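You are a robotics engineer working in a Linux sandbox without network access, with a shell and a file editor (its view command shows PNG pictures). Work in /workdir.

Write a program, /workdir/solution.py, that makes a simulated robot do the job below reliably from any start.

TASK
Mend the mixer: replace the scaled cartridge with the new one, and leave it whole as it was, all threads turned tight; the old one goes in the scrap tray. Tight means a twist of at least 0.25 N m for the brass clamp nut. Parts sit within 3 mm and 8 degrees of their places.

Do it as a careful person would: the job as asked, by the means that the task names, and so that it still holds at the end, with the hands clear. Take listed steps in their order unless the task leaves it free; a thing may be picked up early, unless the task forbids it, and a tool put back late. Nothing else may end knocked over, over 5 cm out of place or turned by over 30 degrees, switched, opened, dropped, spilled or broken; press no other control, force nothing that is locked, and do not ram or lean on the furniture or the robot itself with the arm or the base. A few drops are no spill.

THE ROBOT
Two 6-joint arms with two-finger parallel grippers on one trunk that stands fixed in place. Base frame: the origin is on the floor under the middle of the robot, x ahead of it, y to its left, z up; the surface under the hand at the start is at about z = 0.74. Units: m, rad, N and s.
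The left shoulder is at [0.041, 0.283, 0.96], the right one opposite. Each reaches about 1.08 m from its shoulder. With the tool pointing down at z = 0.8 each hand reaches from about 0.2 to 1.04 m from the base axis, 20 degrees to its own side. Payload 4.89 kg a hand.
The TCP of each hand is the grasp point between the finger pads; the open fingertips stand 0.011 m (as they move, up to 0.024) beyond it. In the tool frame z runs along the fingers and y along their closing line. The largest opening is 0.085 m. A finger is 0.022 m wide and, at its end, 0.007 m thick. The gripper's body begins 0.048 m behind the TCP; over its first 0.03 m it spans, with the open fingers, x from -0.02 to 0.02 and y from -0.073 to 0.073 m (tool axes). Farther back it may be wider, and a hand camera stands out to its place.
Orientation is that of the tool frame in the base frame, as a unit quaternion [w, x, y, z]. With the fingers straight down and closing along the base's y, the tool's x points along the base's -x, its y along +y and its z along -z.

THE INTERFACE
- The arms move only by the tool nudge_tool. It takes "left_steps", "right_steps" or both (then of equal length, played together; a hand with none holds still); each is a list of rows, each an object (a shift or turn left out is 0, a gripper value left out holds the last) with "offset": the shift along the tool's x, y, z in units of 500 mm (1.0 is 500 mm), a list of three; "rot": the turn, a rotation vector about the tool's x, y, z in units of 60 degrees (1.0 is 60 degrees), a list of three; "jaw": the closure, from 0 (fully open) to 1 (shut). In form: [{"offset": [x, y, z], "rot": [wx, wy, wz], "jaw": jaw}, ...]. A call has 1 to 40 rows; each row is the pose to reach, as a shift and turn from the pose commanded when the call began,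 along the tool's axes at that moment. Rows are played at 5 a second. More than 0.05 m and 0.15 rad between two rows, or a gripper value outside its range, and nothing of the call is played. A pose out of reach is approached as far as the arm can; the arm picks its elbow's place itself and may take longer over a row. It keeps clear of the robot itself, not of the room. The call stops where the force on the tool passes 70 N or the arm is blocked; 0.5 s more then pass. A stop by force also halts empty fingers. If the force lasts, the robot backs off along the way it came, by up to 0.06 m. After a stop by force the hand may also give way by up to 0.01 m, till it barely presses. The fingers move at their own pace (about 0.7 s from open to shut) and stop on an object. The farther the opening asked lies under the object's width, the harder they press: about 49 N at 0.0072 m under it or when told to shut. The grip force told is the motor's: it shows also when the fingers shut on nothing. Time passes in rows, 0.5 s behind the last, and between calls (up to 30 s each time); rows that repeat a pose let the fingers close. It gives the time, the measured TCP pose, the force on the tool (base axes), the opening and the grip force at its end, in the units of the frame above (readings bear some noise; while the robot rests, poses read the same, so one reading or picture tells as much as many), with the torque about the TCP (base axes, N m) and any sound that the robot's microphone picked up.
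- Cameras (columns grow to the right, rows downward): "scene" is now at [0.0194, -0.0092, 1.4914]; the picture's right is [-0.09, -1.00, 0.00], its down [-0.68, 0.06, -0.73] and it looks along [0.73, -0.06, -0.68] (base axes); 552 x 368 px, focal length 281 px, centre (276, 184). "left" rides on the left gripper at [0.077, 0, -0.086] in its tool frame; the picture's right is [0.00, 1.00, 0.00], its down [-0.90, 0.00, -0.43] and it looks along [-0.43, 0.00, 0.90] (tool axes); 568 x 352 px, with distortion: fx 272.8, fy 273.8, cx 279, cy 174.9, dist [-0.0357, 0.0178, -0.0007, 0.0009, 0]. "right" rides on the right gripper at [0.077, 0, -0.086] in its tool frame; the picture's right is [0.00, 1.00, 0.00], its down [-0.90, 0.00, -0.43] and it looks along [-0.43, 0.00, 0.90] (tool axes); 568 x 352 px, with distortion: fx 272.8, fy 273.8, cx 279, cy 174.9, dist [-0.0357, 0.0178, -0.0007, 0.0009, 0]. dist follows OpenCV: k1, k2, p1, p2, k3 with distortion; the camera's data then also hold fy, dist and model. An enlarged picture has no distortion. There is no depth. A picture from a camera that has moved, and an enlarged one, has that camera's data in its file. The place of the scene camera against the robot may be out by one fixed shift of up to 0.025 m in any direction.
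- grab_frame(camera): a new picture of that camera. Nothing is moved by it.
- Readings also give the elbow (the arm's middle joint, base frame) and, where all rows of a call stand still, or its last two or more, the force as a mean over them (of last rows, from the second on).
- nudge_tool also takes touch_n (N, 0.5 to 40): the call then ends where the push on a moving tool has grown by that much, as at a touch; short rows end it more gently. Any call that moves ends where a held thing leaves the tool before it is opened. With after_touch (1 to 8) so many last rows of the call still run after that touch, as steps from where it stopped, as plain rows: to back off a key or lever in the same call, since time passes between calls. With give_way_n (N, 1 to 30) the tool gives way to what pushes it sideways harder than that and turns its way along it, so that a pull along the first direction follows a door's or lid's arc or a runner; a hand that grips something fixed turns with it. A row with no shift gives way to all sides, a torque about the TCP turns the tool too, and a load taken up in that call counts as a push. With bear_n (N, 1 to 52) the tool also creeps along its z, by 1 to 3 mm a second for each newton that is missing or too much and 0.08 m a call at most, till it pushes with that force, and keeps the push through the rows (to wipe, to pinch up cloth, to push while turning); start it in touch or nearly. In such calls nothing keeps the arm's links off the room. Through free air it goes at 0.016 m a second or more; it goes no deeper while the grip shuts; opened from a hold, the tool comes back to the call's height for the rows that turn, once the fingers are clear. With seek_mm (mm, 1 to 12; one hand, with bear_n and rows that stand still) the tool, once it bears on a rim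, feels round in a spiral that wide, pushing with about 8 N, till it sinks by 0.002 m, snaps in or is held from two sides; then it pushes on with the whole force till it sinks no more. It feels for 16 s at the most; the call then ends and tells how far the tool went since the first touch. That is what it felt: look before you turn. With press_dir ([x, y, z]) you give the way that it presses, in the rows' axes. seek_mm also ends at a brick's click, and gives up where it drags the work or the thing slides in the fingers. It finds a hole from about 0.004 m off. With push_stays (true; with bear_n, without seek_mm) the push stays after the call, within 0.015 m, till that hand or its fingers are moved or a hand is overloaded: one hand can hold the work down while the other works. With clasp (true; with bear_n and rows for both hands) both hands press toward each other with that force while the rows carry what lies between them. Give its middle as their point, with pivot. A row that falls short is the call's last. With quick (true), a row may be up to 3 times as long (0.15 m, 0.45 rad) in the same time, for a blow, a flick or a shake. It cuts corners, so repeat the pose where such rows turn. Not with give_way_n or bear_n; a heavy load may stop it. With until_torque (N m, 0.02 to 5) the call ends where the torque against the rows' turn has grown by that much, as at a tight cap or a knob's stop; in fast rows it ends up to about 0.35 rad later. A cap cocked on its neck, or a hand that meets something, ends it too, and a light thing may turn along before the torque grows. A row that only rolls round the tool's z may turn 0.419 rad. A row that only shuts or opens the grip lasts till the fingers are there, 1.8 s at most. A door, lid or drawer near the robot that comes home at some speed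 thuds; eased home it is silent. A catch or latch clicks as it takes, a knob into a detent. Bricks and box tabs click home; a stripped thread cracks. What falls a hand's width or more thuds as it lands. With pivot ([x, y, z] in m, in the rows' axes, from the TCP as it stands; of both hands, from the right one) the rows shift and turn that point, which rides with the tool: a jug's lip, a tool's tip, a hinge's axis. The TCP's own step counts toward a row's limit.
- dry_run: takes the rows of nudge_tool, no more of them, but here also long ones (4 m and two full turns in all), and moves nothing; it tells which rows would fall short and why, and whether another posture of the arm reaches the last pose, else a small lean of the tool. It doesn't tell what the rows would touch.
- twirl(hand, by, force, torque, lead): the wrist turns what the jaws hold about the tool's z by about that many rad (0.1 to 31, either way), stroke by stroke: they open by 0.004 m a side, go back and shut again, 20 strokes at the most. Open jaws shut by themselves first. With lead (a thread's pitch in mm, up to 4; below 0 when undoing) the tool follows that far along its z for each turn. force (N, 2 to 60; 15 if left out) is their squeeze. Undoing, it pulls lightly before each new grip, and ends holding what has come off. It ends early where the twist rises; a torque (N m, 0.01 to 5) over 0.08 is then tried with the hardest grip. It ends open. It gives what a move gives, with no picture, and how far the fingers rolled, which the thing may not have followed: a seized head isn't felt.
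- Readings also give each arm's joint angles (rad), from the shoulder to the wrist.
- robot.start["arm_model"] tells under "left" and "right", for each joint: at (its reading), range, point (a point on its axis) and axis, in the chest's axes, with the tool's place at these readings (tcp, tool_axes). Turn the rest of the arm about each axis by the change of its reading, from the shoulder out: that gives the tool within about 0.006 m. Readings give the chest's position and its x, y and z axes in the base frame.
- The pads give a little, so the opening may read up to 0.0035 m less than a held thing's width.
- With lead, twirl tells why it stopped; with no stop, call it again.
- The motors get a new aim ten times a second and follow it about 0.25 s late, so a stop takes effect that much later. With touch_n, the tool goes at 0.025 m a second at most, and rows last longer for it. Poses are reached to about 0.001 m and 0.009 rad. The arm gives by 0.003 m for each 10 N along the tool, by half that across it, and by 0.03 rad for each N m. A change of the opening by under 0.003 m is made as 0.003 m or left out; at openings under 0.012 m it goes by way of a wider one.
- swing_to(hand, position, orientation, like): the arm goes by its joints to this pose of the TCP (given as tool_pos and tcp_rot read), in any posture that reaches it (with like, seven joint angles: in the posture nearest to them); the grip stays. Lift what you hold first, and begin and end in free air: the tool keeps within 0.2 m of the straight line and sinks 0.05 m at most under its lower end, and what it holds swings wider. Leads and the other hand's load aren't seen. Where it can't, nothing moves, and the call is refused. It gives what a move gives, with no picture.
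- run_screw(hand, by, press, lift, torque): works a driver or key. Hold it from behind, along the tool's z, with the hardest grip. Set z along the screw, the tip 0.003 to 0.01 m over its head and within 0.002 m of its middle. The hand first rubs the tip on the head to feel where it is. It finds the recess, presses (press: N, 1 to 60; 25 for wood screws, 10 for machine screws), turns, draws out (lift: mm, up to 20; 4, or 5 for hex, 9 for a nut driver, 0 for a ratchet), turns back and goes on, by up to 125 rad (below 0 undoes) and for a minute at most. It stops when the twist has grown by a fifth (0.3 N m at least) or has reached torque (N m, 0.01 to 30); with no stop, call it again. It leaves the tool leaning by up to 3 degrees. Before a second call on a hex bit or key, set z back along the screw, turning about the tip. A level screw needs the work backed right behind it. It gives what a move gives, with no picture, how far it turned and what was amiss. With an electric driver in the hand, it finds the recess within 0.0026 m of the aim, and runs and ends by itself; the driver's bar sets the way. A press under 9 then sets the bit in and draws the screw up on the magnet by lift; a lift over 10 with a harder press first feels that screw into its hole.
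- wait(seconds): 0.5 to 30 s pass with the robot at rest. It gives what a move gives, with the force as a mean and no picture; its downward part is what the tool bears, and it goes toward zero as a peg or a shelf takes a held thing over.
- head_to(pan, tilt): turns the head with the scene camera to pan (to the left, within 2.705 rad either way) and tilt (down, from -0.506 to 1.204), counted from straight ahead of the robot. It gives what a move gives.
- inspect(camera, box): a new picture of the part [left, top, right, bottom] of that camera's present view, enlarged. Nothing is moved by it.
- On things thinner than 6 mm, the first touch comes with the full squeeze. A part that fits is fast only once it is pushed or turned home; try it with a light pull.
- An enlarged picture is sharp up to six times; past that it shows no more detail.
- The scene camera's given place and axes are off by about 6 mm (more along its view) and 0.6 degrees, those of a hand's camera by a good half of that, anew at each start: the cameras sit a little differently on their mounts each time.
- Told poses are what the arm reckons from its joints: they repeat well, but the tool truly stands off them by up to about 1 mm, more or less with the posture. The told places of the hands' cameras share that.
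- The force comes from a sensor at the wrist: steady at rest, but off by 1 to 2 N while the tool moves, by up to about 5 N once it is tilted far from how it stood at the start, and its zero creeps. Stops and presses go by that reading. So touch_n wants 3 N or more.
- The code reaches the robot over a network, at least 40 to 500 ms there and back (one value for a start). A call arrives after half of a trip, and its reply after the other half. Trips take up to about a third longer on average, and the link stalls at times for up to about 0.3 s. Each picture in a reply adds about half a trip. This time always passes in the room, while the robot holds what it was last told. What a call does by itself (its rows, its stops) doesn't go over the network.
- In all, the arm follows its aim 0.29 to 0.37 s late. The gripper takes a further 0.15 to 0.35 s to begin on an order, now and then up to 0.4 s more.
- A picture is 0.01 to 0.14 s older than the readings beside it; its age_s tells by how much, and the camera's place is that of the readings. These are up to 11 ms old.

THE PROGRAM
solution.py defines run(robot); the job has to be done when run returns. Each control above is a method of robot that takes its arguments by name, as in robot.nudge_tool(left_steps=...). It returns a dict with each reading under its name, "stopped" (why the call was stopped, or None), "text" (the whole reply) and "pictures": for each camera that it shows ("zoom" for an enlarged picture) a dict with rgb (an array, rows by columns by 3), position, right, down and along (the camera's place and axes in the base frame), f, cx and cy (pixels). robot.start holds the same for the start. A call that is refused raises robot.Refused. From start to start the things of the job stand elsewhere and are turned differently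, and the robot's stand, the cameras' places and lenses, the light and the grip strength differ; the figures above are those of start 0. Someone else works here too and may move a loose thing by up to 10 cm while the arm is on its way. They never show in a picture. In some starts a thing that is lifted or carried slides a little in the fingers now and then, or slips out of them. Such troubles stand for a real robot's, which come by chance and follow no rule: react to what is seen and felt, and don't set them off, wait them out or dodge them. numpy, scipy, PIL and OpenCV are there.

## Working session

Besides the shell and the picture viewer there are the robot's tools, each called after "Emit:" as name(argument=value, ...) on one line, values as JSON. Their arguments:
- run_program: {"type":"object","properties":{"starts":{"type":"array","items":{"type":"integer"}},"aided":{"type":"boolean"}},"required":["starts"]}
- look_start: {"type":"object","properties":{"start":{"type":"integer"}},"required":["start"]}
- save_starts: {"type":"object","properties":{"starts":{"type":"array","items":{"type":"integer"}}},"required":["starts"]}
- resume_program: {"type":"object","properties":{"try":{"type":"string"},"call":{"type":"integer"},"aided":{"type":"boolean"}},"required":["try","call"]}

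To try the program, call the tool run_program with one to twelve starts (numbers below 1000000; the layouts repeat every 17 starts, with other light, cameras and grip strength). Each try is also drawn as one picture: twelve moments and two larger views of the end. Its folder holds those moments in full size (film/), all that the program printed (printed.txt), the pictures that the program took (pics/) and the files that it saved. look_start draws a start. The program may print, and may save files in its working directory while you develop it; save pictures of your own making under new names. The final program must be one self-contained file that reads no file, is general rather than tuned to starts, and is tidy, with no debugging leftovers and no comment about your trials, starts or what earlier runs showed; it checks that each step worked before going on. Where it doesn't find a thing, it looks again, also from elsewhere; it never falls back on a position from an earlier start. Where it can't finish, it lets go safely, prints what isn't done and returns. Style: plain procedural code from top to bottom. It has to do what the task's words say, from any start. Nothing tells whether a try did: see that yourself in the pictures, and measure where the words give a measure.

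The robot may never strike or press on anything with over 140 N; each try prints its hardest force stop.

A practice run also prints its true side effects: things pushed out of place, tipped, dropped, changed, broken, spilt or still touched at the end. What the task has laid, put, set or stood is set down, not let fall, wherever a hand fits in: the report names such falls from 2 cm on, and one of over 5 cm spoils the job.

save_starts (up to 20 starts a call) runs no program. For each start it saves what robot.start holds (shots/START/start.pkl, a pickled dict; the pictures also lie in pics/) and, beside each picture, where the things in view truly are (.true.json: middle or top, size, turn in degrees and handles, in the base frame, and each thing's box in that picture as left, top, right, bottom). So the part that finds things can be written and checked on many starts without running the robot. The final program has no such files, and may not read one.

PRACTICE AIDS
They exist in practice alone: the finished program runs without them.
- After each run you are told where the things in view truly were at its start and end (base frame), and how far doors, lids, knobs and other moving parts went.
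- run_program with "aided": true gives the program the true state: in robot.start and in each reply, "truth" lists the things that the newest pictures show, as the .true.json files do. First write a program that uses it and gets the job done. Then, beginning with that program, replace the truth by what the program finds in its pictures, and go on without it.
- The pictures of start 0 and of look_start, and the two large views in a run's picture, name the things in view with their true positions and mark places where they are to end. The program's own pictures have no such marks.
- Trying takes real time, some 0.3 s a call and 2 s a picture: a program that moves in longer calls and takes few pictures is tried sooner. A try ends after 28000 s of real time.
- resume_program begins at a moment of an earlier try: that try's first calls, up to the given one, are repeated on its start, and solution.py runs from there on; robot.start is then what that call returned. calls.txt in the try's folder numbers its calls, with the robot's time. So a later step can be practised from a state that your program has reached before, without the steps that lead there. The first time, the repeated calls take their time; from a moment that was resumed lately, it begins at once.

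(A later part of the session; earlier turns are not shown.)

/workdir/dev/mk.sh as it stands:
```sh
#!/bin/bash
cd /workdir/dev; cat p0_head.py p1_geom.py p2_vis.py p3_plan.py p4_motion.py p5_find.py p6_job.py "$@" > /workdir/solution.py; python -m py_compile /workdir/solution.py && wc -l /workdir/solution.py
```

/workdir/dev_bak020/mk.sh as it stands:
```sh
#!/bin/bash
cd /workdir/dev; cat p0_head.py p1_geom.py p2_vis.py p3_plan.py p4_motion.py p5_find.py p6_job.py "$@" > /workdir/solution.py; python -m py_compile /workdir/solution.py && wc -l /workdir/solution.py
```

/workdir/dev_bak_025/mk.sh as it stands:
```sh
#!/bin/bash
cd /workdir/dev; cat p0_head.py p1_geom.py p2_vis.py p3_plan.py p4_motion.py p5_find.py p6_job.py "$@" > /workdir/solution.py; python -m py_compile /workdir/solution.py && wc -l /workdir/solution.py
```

```bash
cd /workdir && cp v2_solution.py solution.py; for d in runs/031_*; do echo "$d done=$(grep -c '^Done' $d/printed.txt) crack=$(grep -ci crack $d/printed.txt)"; grep -E "TIGHT|Trying|Stopped|CRASH" $d/printed.txt | cut -c1-200; done
```

```text
runs/031_start100 done=9 crack=0
     TIGHT twist=0.59 left=-103.0 free=-88.0 span~12 undo=[-0.6, -0.43, -0.14, -0.01, -0.6, -0.24, -0.44, -0.25, 0.08, -0.06, -0.02]
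     TIGHT twist=0.6 left=-108.0 free=-90.0 span~15 undo=[-0.24, 0.09, -0.68, -0.62, -0.94, -0.75, -0.36, -0.33, -0.23, -0.07, -0.06]
runs/031_start101 done=9 crack=0
     TIGHT twist=0.62 left=-109.0 free=-95.0 span~11 undo=[-0.11, -0.53, -0.62, -0.45, -0.26, 0.1, 0.02, 0.01]
     TIGHT twist=0.59 left=-112.0 free=-96.0 span~13 undo=[-0.54, -0.9, -0.62, -0.46, 0.14, -0.22, 0.02, -0.01]
runs/031_start114 done=9 crack=0
     TIGHT twist=0.51 left=-115.0 free=-99.0 span~13 undo=[-0.86, -0.69, -0.21, -0.23, -0.1, 0.02, -0.04]
     TIGHT twist=0.54 left=-116.0 free=-101.0 span~12 undo=[-0.73, -0.75, -0.7, -0.65, -0.51, -0.43, -0.56, -0.47, -0.33, -0.27, -0.08, 0.03, 0.06]
runs/031_start115 done=9 crack=0
     TIGHT twist=0.65 left=-106.0 free=-88.0 span~15 undo=[-0.83, -0.66, -0.56, -0.54, -0.47, -0.25, -0.35, -0.51, -0.59, -0.06, -0.28, -0.12, -0.06, 0.05]
     TIGHT twist=0.53 left=-104.0 free=-88.0 span~13 undo=[-0.6, -0.73, -0.55, -0.48, -0.56, -0.33, -0.25, -0.65, -0.4, 0.02, -0.15, -0.06, -0.04]
runs/031_start116 done=9 crack=0
     TIGHT twist=0.72 left=-109.0 free=-95.0 span~11 undo=[-0.03, -0.43, -0.63, -0.48, -0.32, -0.12, 0.05, -0.01]
     TIGHT twist=0.67 left=-112.0 free=-94.0 span~15 undo=[-0.49, -0.97, -0.37, -0.57, 0.2, -0.33, 0.11, 0.0, 0.07]
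runs/031_start117 done=9 crack=0
     TIGHT twist=0.57 left=-109.0 free=-98.0 span~8 undo=[-0.29, -0.39, -0.75, -0.53, 0.25, 0.07, -0.06]
     TIGHT twist=0.83 left=-114.0 free=-94.0 span~17 undo=[-0.97, -0.5, -0.97, 0.21, -0.49, 0.33, -0.15, -0.04, 0.0]
runs/031_start81 done=9 crack=0
     TIGHT twist=0.52 left=-105.0 free=-92.0 span~10 undo=[-0.41, -0.38, -0.26, -0.1, 0.03, -0.03]
     TIGHT twist=0.55 left=-106.0 free=-93.0 span~10 undo=[-0.68, -0.44, -0.4, -0.19, -0.04, -0.65, -0.47, 0.0, 0.17, -0.01, 0.04]
runs/031_start84 done=9 crack=0
     TIGHT twist=0.53 left=-117.0 free=-102.0 span~12 undo=[-0.61, -0.5, -0.21, -0.03, -0.05, -0.05]
     TIGHT twist=0.76 left=-122.0 free=-103.0 span~16 undo=[-0.67, -0.77, -0.64, -0.55, -0.5, -0.66, -0.66, -0.58, -0.63, -0.67, -0.71, -0.11, -0.33, -0.16, -0.05, -0.05]
runs/031_start96 done=9 crack=0
     TIGHT twist=0.59 left=-105.0 free=-93.0 span~9 undo=[-0.43, -0.52, -0.43, -0.27, -0.22, -0.51, -0.39, 0.14, -0.03, 0.05]
     TIGHT twist=0.55 left=-108.0 free=-91.0 span~14 undo=[-0.44, -0.11, -0.09, -0.72, -0.69, -0.52, 0.01, -0.11, 0.09, -0.05, -0.04]
runs/031_start97 done=9 crack=0
Trying again: the clamp nut slipped out of the fingers
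     TIGHT twist=0.75 left=-128.0 free=-110.0 span~15 undo=[-0.58, -0.4, -0.6, -0.66, -0.92, -0.82, -0.53, -0.37, -0.21, 0.04, -0.04]
     TIGHT twist=0.55 left=-125.0 free=-110.0 span~12 undo=[-0.52, -0.63, -0.53, -0.63, -0.6, -0.64, -0.29, 0.04, 0.01, 0.05, 0.01]
Trying again: the dome cover slipped out of the fingers
runs/031_start98 done=9 crack=0
     TIGHT twist=0.53 left=-106.0 free=-92.0 span~11 undo=[-0.71, -0.55, -0.36, -0.31, -0.25, -0.53, -0.39, -0.16, -0.1, -0.06, 0.01]
     TIGHT twist=0.5 left=-110.0 free=-93.0 span~14 undo=[-0.47, -0.36, -0.17, -0.73, -0.73, -0.54, -0.17, -0.43, 0.03, -0.07, -0.07]
runs/031_start99 done=9 crack=0
     TIGHT twist=0.8 left=-132.0 free=-112.0 span~17 undo=[-0.42, -0.36, -0.43, -0.31, -0.85, -0.69, -0.51, -0.21, 0.04, 0.09, 0.04, -0.01]
     TIGHT twist=0.54 left=-129.0 free=-114.0 span~12 undo=[-0.4, -0.54, -0.45, -0.54, -0.43, -0.65, -0.5, -0.23, -0.14, 0.04, 0.05]
```

```bash
cd /workdir && dev/mk.sh && cmp solution.py v2_solution.py && echo same && awk 'length>120' solution.py | wc -l && grep -cE "truth|pickle|open\(|_D\b" solution.py; md5sum solution.py
```

```text
1500 /workdir/solution.py
same
0
0
de4f4843f8ae2311fa7e30f19b145f28  solution.py
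```

Emit:
run_program(starts=[201,202,203,204,205,206,207,208,209,210,211,212])

```text
start 201: the program ran to its end; ended at 601 s after 311 calls; force stops 0; side effects: none; picture: runs/032_start201/film.png
truly, at the start (base frame, m): new cartridge middle [0.809, -0.215, 0.773], turned 140.0 degrees; dome cover middle [0.8, -0.04, 0.841], turned -90.0 degrees; tap lever middle [0.768, -0.04, 0.881], turned -90.0 degrees; scrap tray top [0.894, 0.251, 0.744], turned -86.0 degrees
truly, at the end (base frame, m): new cartridge middle [0.799, -0.04, 0.851], turned -90.0 degrees; dome cover middle [0.8, -0.04, 0.841], turned -90.0 degrees; tap lever middle [0.768, -0.04, 0.881], turned -91.0 degrees; scaled cartridge middle [0.888, 0.247, 0.777], turned -116.0 degrees; scrap tray top [0.894, 0.251, 0.744], turned -86.0 degrees
Done: find the mixer
Done: take off the lever
Done: take off the dome cover
Done: undo the clamp nut
Done: put the old cartridge in the scrap tray
Done: fit the new cartridge
Done: tighten the clamp nut
Done: fit the dome cover
Done: fit the lever

start 202: the program ran to its end; ended at 528 s after 331 calls; force stops 0; side effects: none; picture: runs/032_start202/film.png
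truly, at the start (base frame, m): new cartridge middle [0.735, -0.067, 0.773], turned 84.0 degrees; dome cover middle [0.65, -0.09, 0.841], turned -90.0 degrees; tap lever middle [0.618, -0.09, 0.881], turned -90.0 degrees; scrap tray top [0.607, 0.146, 0.744], turned -79.0 degrees; scrap tray middle [0.607, 0.146, 0.751], turned -79.0 degrees
truly, at the end (base frame, m): new cartridge middle [0.649, -0.09, 0.851], turned -90.0 degrees; dome cover middle [0.65, -0.09, 0.841], turned -85.0 degrees; tap lever middle [0.618, -0.09, 0.881], turned -90.0 degrees; scaled cartridge middle [0.606, 0.145, 0.777], turned -72.0 degrees; scrap tray top [0.607, 0.146, 0.744], turned -79.0 degrees; scrap tray middle [0.607, 0.146, 0.751], turned -79.0 degrees
Done: find the mixer
Done: take off the lever
Done: take off the dome cover
Done: undo the clamp nut
Trying again: the old cartridge isn't in the tray
Done: put the old cartridge in the scrap tray
Done: fit the new cartridge
Done: tighten the clamp nut
Done: fit the dome cover
Done: fit the lever

start 203: the program ran to its end; ended at 606 s after 330 calls; force stops 0; side effects: none; picture: runs/032_start203/film.png
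truly, at the start (base frame, m): new cartridge middle [0.845, -0.176, 0.773], turned -133.0 degrees; dome cover middle [0.8, -0.04, 0.841], turned -90.0 degrees; tap lever middle [0.768, -0.04, 0.881], turned -90.0 degrees; scrap tray top [0.781, 0.227, 0.744], turned -109.0 degrees
truly, at the end (base frame, m): new cartridge middle [0.799, -0.04, 0.851], turned -91.0 degrees; dome cover middle [0.8, -0.04, 0.841], turned -90.0 degrees; tap lever middle [0.768, -0.04, 0.881], turned -91.0 degrees; scaled cartridge middle [0.779, 0.227, 0.777], turned -72.0 degrees; scrap tray top [0.781, 0.227, 0.744], turned -109.0 degrees
Done: find the mixer
Done: take off the lever
Done: take off the dome cover
Done: undo the clamp nut
Done: put the old cartridge in the scrap tray
Done: fit the new cartridge
Done: tighten the clamp nut
Done: fit the dome cover
Done: fit the lever

start 204: the program ran to its end; ended at 584 s after 329 calls; force stops 0; side effects: none; picture: runs/032_start204/film.png
truly, at the start (base frame, m): new cartridge middle [0.657, -0.191, 0.773], turned 171.0 degrees; dome cover middle [0.8, -0.09, 0.841], turned -90.0 degrees; tap lever middle [0.768, -0.09, 0.881], turned -90.0 degrees; scrap tray top [0.792, 0.143, 0.744], turned -101.0 degrees; scrap tray middle [0.792, 0.143, 0.751], turned -101.0 degrees
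truly, at the end (base frame, m): new cartridge middle [0.798, -0.09, 0.851], turned -91.0 degrees; dome cover middle [0.8, -0.09, 0.841], turned -90.0 degrees; tap lever middle [0.768, -0.09, 0.881], turned -91.0 degrees; scaled cartridge middle [0.786, 0.142, 0.777], turned -75.0 degrees; scrap tray top [0.792, 0.143, 0.744], turned -101.0 degrees
Done: find the mixer
Done: take off the lever
Done: take off the dome cover
Done: undo the clamp nut
Done: put the old cartridge in the scrap tray
Done: fit the new cartridge
Done: tighten the clamp nut
Done: fit the dome cover
Done: fit the lever

start 205: the program ran to its end; ended at 607 s after 358 calls; force stops 0; side effects: none; picture: runs/032_start205/film.png
truly, at the start (base frame, m): new cartridge middle [0.765, -0.23, 0.773], turned 76.0 degrees; dome cover middle [0.7, -0.04, 0.841], turned -90.0 degrees; tap lever middle [0.668, -0.04, 0.881], turned -90.0 degrees; scrap tray top [0.76, 0.235, 0.744], turned -73.0 degrees; scrap tray middle [0.76, 0.235, 0.751], turned -73.0 degrees
truly, at the end (base frame, m): new cartridge middle [0.699, -0.04, 0.851], turned -89.0 degrees; dome cover middle [0.7, -0.04, 0.841], turned -101.0 degrees; tap lever middle [0.668, -0.04, 0.881], turned -90.0 degrees; scaled cartridge middle [0.757, 0.238, 0.777], turned -67.0 degrees; scrap tray top [0.76, 0.235, 0.744], turned -73.0 degrees; scrap tray middle [0.76, 0.235, 0.751], turned -73.0 degrees
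Done: find the mixer
Done: take off the lever
Done: take off the dome cover
Done: undo the clamp nut
Done: put the old cartridge in the scrap tray
Done: fit the new cartridge
Trying again: the clamp nut slipped out of the fingers
Done: tighten the clamp nut
Done: fit the dome cover
Done: fit the lever

start 206: the program ran to its end; ended at 582 s after 353 calls; force stops 0; side effects: none; picture: runs/032_start206/film.png
truly, at the start (base frame, m): new cartridge middle [0.872, 0.048, 0.773], turned 46.0 degrees; dome cover middle [0.75, 0.01, 0.841], turned -90.0 degrees; tap lever middle [0.718, 0.01, 0.881], turned -90.0 degrees; scrap tray top [0.642, 0.274, 0.744], turned -129.0 degrees; scrap tray middle [0.642, 0.274, 0.751], turned -129.0 degrees
truly, at the end (base frame, m): new cartridge middle [0.749, 0.01, 0.851], turned -90.0 degrees; dome cover middle [0.75, 0.01, 0.841], turned -90.0 degrees; tap lever middle [0.718, 0.01, 0.881], turned -91.0 degrees; scaled cartridge middle [0.633, 0.27, 0.777], turned -74.0 degrees; scrap tray top [0.642, 0.274, 0.744], turned -129.0 degrees; scrap tray middle [0.642, 0.274, 0.751], turned -129.0 degrees
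Done: find the mixer
Done: take off the lever
Done: take off the dome cover
Done: undo the clamp nut
Done: put the old cartridge in the scrap tray
Done: fit the new cartridge
Done: tighten the clamp nut
Done: fit the dome cover
Done: fit the lever

start 207: the program ran to its end; ended at 534 s after 317 calls; force stops 0; side effects: none; picture: runs/032_start207/film.png
truly, at the start (base frame, m): new cartridge middle [0.689, -0.229, 0.773], turned -163.0 degrees; dome cover middle [0.75, -0.09, 0.841], turned -90.0 degrees; tap lever middle [0.718, -0.09, 0.881], turned -90.0 degrees; scrap tray top [0.673, 0.105, 0.744], turned -113.0 degrees
truly, at the end (base frame, m): new cartridge middle [0.749, -0.09, 0.851], turned -90.0 degrees; dome cover middle [0.75, -0.09, 0.841], turned -90.0 degrees; tap lever middle [0.718, -0.09, 0.881], turned -90.0 degrees; scaled cartridge middle [0.669, 0.105, 0.777], turned -79.0 degrees; scrap tray top [0.673, 0.105, 0.744], turned -113.0 degrees
Done: find the mixer
Done: take off the lever
Done: take off the dome cover
Done: undo the clamp nut
Done: put the old cartridge in the scrap tray
Done: fit the new cartridge
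Done: tighten the clamp nut
Done: fit the dome cover
Done: fit the lever

start 208: the program ran to its end; ended at 522 s after 331 calls; force stops 0; side effects: none; picture: runs/032_start208/film.png
truly, at the start (base frame, m): new cartridge middle [0.735, -0.156, 0.773], turned -55.0 degrees; dome cover middle [0.75, 0.01, 0.841], turned -90.0 degrees; tap lever middle [0.718, 0.01, 0.881], turned -90.0 degrees; scrap tray top [0.655, 0.314, 0.744], turned -56.0 degrees; scrap tray middle [0.655, 0.314, 0.751], turned -56.0 degrees
truly, at the end (base frame, m): new cartridge middle [0.749, 0.01, 0.851], turned -90.0 degrees; dome cover middle [0.75, 0.01, 0.841], turned -90.0 degrees; tap lever middle [0.718, 0.01, 0.881], turned -90.0 degrees; scaled cartridge middle [0.656, 0.312, 0.777], turned -66.0 degrees; scrap tray top [0.655, 0.314, 0.744], turned -56.0 degrees; scrap tray middle [0.655, 0.314, 0.751], turned -56.0 degrees
Done: find the mixer
Done: take off the lever
Done: take off the dome cover
Done: undo the clamp nut
Done: put the old cartridge in the scrap tray
Done: fit the new cartridge
Done: tighten the clamp nut
Done: fit the dome cover
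Done: fit the lever

start 209: the program ran to its end; ended at 492 s after 303 calls; force stops 0; side effects: none; picture: runs/032_start209/film.png
truly, at the start (base frame, m): new cartridge middle [0.757, -0.195, 0.773], turned 41.0 degrees; dome cover middle [0.7, -0.04, 0.841], turned -90.0 degrees; tap lever middle [0.668, -0.04, 0.881], turned -90.0 degrees; scrap tray top [0.648, 0.181, 0.744], turned -61.0 degrees; scrap tray middle [0.648, 0.181, 0.751], turned -61.0 degrees
truly, at the end (base frame, m): new cartridge middle [0.698, -0.04, 0.851], turned -90.0 degrees; dome cover middle [0.7, -0.04, 0.841], turned -90.0 degrees; tap lever middle [0.668, -0.04, 0.881], turned -90.0 degrees; scaled cartridge middle [0.645, 0.179, 0.777], turned -74.0 degrees; scrap tray top [0.648, 0.181, 0.744], turned -61.0 degrees; scrap tray middle [0.648, 0.181, 0.751], turned -61.0 degrees
Done: find the mixer
Done: take off the lever
Done: take off the dome cover
Done: undo the clamp nut
Done: put the old cartridge in the scrap tray
Done: fit the new cartridge
Done: tighten the clamp nut
Done: fit the dome cover
Done: fit the lever

start 210: the program ran to its end; ended at 639 s after 306 calls; force stops 0; side effects: none; picture: runs/032_start210/film.png
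truly, at the start (base frame, m): new cartridge middle [0.932, -0.151, 0.773], turned 19.0 degrees; dome cover middle [0.85, 0.01, 0.841], turned -90.0 degrees; tap lever middle [0.818, 0.01, 0.881], turned -90.0 degrees; scrap tray top [0.848, 0.192, 0.744], turned -102.0 degrees
truly, at the end (base frame, m): new cartridge middle [0.848, 0.01, 0.851], turned -91.0 degrees; dome cover middle [0.85, 0.01, 0.841], turned -90.0 degrees; tap lever middle [0.818, 0.01, 0.881], turned -91.0 degrees; scaled cartridge middle [0.844, 0.191, 0.777], turned -78.0 degrees; scrap tray top [0.848, 0.192, 0.744], turned -102.0 degrees
Done: find the mixer
Done: take off the lever
Done: take off the dome cover
Done: undo the clamp nut
Done: put the old cartridge in the scrap tray
Done: fit the new cartridge
Done: tighten the clamp nut
Done: fit the dome cover
Done: fit the lever

start 211: the program ran to its end; ended at 553 s after 326 calls; force stops 0; side effects: none; picture: runs/032_start211/film.png
truly, at the start (base frame, m): new cartridge middle [0.735, -0.115, 0.773], turned 91.0 degrees; dome cover middle [0.85, 0.01, 0.841], turned -90.0 degrees; tap lever middle [0.818, 0.01, 0.881], turned -90.0 degrees; scrap tray top [0.877, 0.222, 0.744], turned -97.0 degrees
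truly, at the end (base frame, m): new cartridge middle [0.849, 0.01, 0.851], turned -90.0 degrees; dome cover middle [0.85, 0.01, 0.841], turned -90.0 degrees; tap lever middle [0.818, 0.01, 0.881], turned -90.0 degrees; scaled cartridge middle [0.875, 0.223, 0.777], turned -75.0 degrees; scrap tray top [0.877, 0.222, 0.744], turned -97.0 degrees
Done: find the mixer
Done: take off the lever
Done: take off the dome cover
Done: undo the clamp nut
Done: put the old cartridge in the scrap tray
Done: fit the new cartridge
Done: tighten the clamp nut
Done: fit the dome cover
Done: fit the lever

start 212: the program ran to its end; ended at 569 s after 312 calls; force stops 0; side effects: none; picture: runs/032_start212/film.png
truly, at the start (base frame, m): new cartridge middle [0.758, -0.286, 0.773], turned 164.0 degrees; dome cover middle [0.8, -0.09, 0.841], turned -90.0 degrees; tap lever middle [0.768, -0.09, 0.881], turned -90.0 degrees; scrap tray top [0.798, 0.222, 0.744], turned -55.0 degrees; scrap tray middle [0.798, 0.222, 0.751], turned -55.0 degrees
truly, at the end (base frame, m): dome cover middle [0.8, -0.09, 0.841], turned -90.0 degrees; tap lever middle [0.768, -0.09, 0.881], turned -90.0 degrees; scaled cartridge middle [0.79, 0.222, 0.777], turned -69.0 degrees; scrap tray top [0.798, 0.222, 0.744], turned -55.0 degrees
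Done: find the mixer
Done: take off the lever
Done: take off the dome cover
Done: undo the clamp nut
Done: put the old cartridge in the scrap tray
Done: fit the new cartridge
Done: tighten the clamp nut
Done: fit the dome cover
Done: fit the lever
```

```bash
cd /workdir && md5sum solution.py v2_solution.py && ls runs | tail -15 && ls runs/032_start202 && cat runs/032_start202/printed.txt
```

```text
de4f4843f8ae2311fa7e30f19b145f28  solution.py
de4f4843f8ae2311fa7e30f19b145f28  v2_solution.py
031_start97
031_start98
031_start99
032_start201
032_start202
032_start203
032_start204
032_start205
032_start206
032_start207
032_start208
032_start209
032_start210
032_start211
032_start212
calls.txt
film
film.png
pics
printed.txt
solution.py
Done: find the mixer
Done: take off the lever
Done: take off the dome cover
Done: undo the clamp nut
Trying again: the old cartridge isn't in the tray
Done: put the old cartridge in the scrap tray
Done: fit the new cartridge
Done: tighten the clamp nut
Done: fit the dome cover
Done: fit the lever
```

View /workdir/runs/032_start202/film.png

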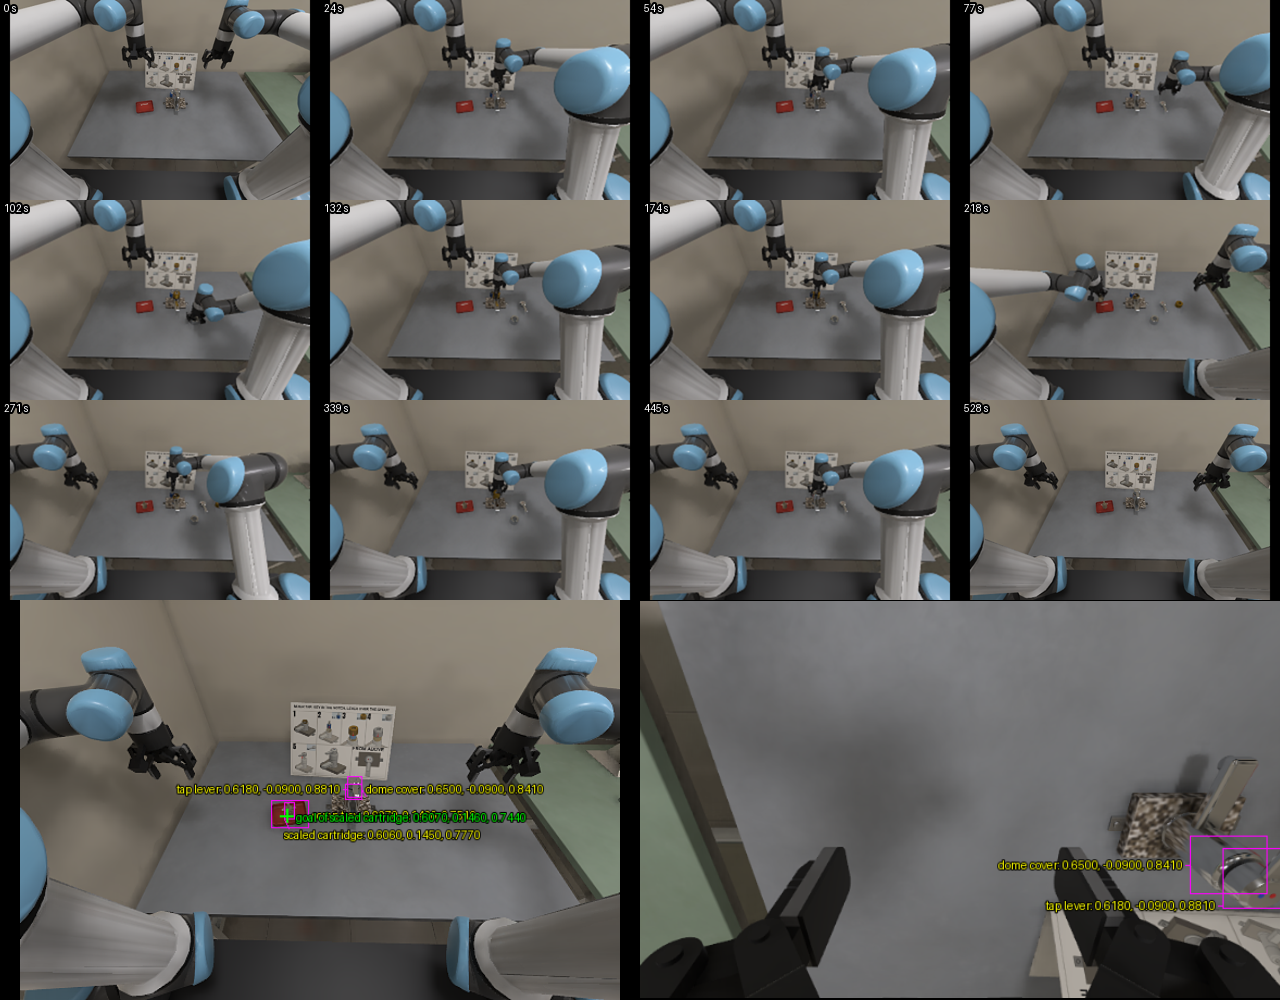

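```bash
cd /workdir && cat runs/032_start202/calls.txt | cut -c1-200 | head -220; ls runs/032_start202/pics | grep png | tr '\n' ' '
```

```text
1 1.7 s nudge_tool
2 2.7 s nudge_tool
3 2.8 s inspect
4 2.9 s inspect
5 4.6 s nudge_tool
6 5.5 s nudge_tool
7 5.6 s inspect
8 7.3 s nudge_tool
9 8.3 s nudge_tool
10 8.4 s inspect
11 9.6 s nudge_tool
12 10.6 s nudge_tool
13 10.6 s inspect
14 14.5 s nudge_tool
15 15.4 s nudge_tool
16 15.5 s inspect
17 16.8 s nudge_tool
18 20.4 s nudge_tool
19 23.5 s nudge_tool
20 24.4 s nudge_tool
21 24.6 s inspect
22 25.8 s nudge_tool
23 29.7 s nudge_tool
24 30.6 s nudge_tool
25 30.7 s inspect
26 31.8 s nudge_tool
27 32.8 s nudge_tool
28 32.9 s inspect
29 34.1 s nudge_tool
30 35.8 s nudge_tool
31 36.7 s nudge_tool
32 36.8 s inspect
33 38.0 s nudge_tool
34 39.0 s nudge_tool
35 39.0 s inspect
36 41.7 s nudge_tool
37 43.5 s nudge_tool
38 43.6 s inspect
39 44.9 s nudge_tool
40 45.8 s nudge_tool
41 45.9 s inspect
42 47.7 s nudge_tool
43 47.8 s inspect
44 50.8 s nudge_tool
45 51.8 s nudge_tool
46 53.9 s nudge_tool
47 56.0 s nudge_tool
48 57.4 s nudge_tool
49 58.7 s nudge_tool
50 60.0 s nudge_tool
51 61.7 s nudge_tool
52 63.0 s nudge_tool
53 65.9 s nudge_tool
54 67.2 s nudge_tool
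55 67.3 s inspect
56 71.7 s nudge_tool
57 73.0 s nudge_tool
58 74.7 s nudge_tool
59 74.8 s inspect
60 76.9 s nudge_tool
61 79.0 s nudge_tool
62 80.1 s nudge_tool
63 82.2 s nudge_tool
64 83.3 s nudge_tool
65 84.5 s nudge_tool
66 86.6 s nudge_tool
67 87.9 s nudge_tool
68 89.4 s nudge_tool
69 92.1 s nudge_tool
70 93.5 s nudge_tool
71 96.2 s nudge_tool
72 97.5 s nudge_tool
73 97.6 s inspect
74 101.8 s nudge_tool
75 103.1 s nudge_tool
76 104.6 s nudge_tool
77 104.7 s inspect
78 106.3 s nudge_tool
79 110.4 s nudge_tool
80 111.6 s nudge_tool
81 113.5 s nudge_tool
82 114.6 s nudge_tool
83 115.7 s nudge_tool
84 117.9 s nudge_tool
85 119.8 s nudge_tool
86 121.7 s nudge_tool
87 123.1 s nudge_tool
88 124.4 s nudge_tool
89 125.7 s nudge_tool
90 127.6 s nudge_tool
91 129.6 s nudge_tool
92 131.7 s nudge_tool
93 133.7 s nudge_tool
94 135.6 s nudge_tool
95 136.9 s nudge_tool
96 138.2 s nudge_tool
97 139.5 s nudge_tool
98 141.5 s nudge_tool
99 143.4 s nudge_tool
100 145.6 s nudge_tool
101 147.5 s nudge_tool
102 149.5 s nudge_tool
103 150.8 s nudge_tool
104 152.2 s nudge_tool
105 153.5 s nudge_tool
106 155.4 s nudge_tool
107 157.3 s nudge_tool
108 159.7 s nudge_tool
109 161.7 s nudge_tool
110 163.7 s nudge_tool
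111 165.1 s nudge_tool
112 166.4 s nudge_tool
113 167.7 s nudge_tool
114 169.6 s nudge_tool
115 171.5 s nudge_tool
116 173.7 s nudge_tool
117 175.8 s nudge_tool
118 177.8 s nudge_tool
119 179.1 s nudge_tool
120 181.6 s nudge_tool
121 185.2 s nudge_tool
122 188.1 s nudge_tool
123 189.8 s nudge_tool
124 189.9 s inspect
125 193.8 s nudge_tool
126 195.1 s nudge_tool
127 196.6 s nudge_tool
128 196.7 s inspect
129 198.9 s nudge_tool
130 199.9 s nudge_tool
131 202.4 s nudge_tool
132 203.3 s nudge_tool
133 205.5 s nudge_tool
134 207.0 s nudge_tool
135 208.3 s nudge_tool
136 209.7 s nudge_tool
137 211.0 s nudge_tool
138 212.3 s nudge_tool
139 213.7 s nudge_tool
140 215.3 s nudge_tool
141 218.4 s nudge_tool
142 219.3 s nudge_tool
143 219.4 s inspect
144 221.4 s nudge_tool
145 222.7 s nudge_tool
146 222.8 s inspect
147 225.8 s nudge_tool
148 227.1 s nudge_tool
149 228.6 s nudge_tool
150 228.7 s inspect
151 230.2 s nudge_tool
152 230.3 s inspect
153 231.8 s nudge_tool
154 232.7 s nudge_tool
155 232.8 s inspect
156 233.9 s nudge_tool
157 234.8 s nudge_tool
158 235.8 s nudge_tool
159 235.9 s inspect
160 239.3 s nudge_tool
161 241.5 s nudge_tool
162 243.2 s nudge_tool
163 244.9 s nudge_tool
164 245.8 s nudge_tool
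165 245.9 s inspect
166 247.8 s nudge_tool
167 249.2 s nudge_tool
168 249.3 s inspect
169 250.9 s nudge_tool
170 254.0 s nudge_tool
171 255.5 s nudge_tool
172 257.2 s nudge_tool
173 257.3 s inspect
174 258.8 s nudge_tool
175 259.8 s nudge_tool
176 259.9 s inspect
177 262.3 s nudge_tool
178 263.2 s nudge_tool
179 267.7 s nudge_tool
180 269.5 s nudge_tool
181 269.6 s inspect
182 271.4 s nudge_tool
183 274.8 s nudge_tool
184 275.7 s nudge_tool
185 275.8 s inspect
186 279.1 s nudge_tool
187 281.2 s nudge_tool
188 283.1 s nudge_tool
189 286.6 s nudge_tool
190 289.7 s nudge_tool
191 290.6 s nudge_tool
192 290.7 s inspect
193 292.9 s nudge_tool
194 294.1 s nudge_tool
195 295.2 s nudge_tool
196 297.3 s nudge_tool
197 298.6 s nudge_tool
198 300.0 s nudge_tool
199 301.3 s nudge_tool
200 302.6 s nudge_tool
201 303.9 s nudge_tool
202 305.3 s nudge_tool
203 306.6 s nudge_tool
204 307.9 s nudge_tool
205 309.3 s nudge_tool
206 310.6 s nudge_tool
207 312.7 s nudge_tool
208 314.4 s nudge_tool
209 315.4 s nudge_tool
210 315.5 s inspect
211 318.4 s nudge_tool
212 319.6 s nudge_tool
213 319.6 s inspect
214 323.1 s nudge_tool
215 325.2 s nudge_tool
216 327.7 s nudge_tool
217 331.7 s nudge_tool
218 332.7 s nudge_tool
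219 332.8 s inspect
220 334.8 s nudge_tool
000_left.png 000_right.png 000_scene.png 003_zoom.png 004_zoom.png 008_zoom.png 011_zoom.png 015_zoom.png 018_zoom.png 025_zoom.png 030_zoom.png 033_zoom.png 038_zoom.png 041_zoom.png 045_zoom.png 048_zoom.png 051_zoom.png 066_zoom.png 071_zoom.png 089_zoom.png 094_zoom.png 151_zoom.png 156_zoom.png 173_zoom.png 176_zoom.png 180_zoom.png 183_zoom.png 186_zoom.png 190_zoom.png 197_zoom.png 200_zoom.png 206_zoom.png 209_zoom.png 214_zoom.png 219_zoom.png 227_zoom.png 246_zoom.png 250_zoom.png 256_zoom.png 306_zoom.png 309_zoom.png 315_zoom.png 329_zoom.png 333_zoom.png 340_zoom.png 356_zoom.png 375_zoom.png 
```

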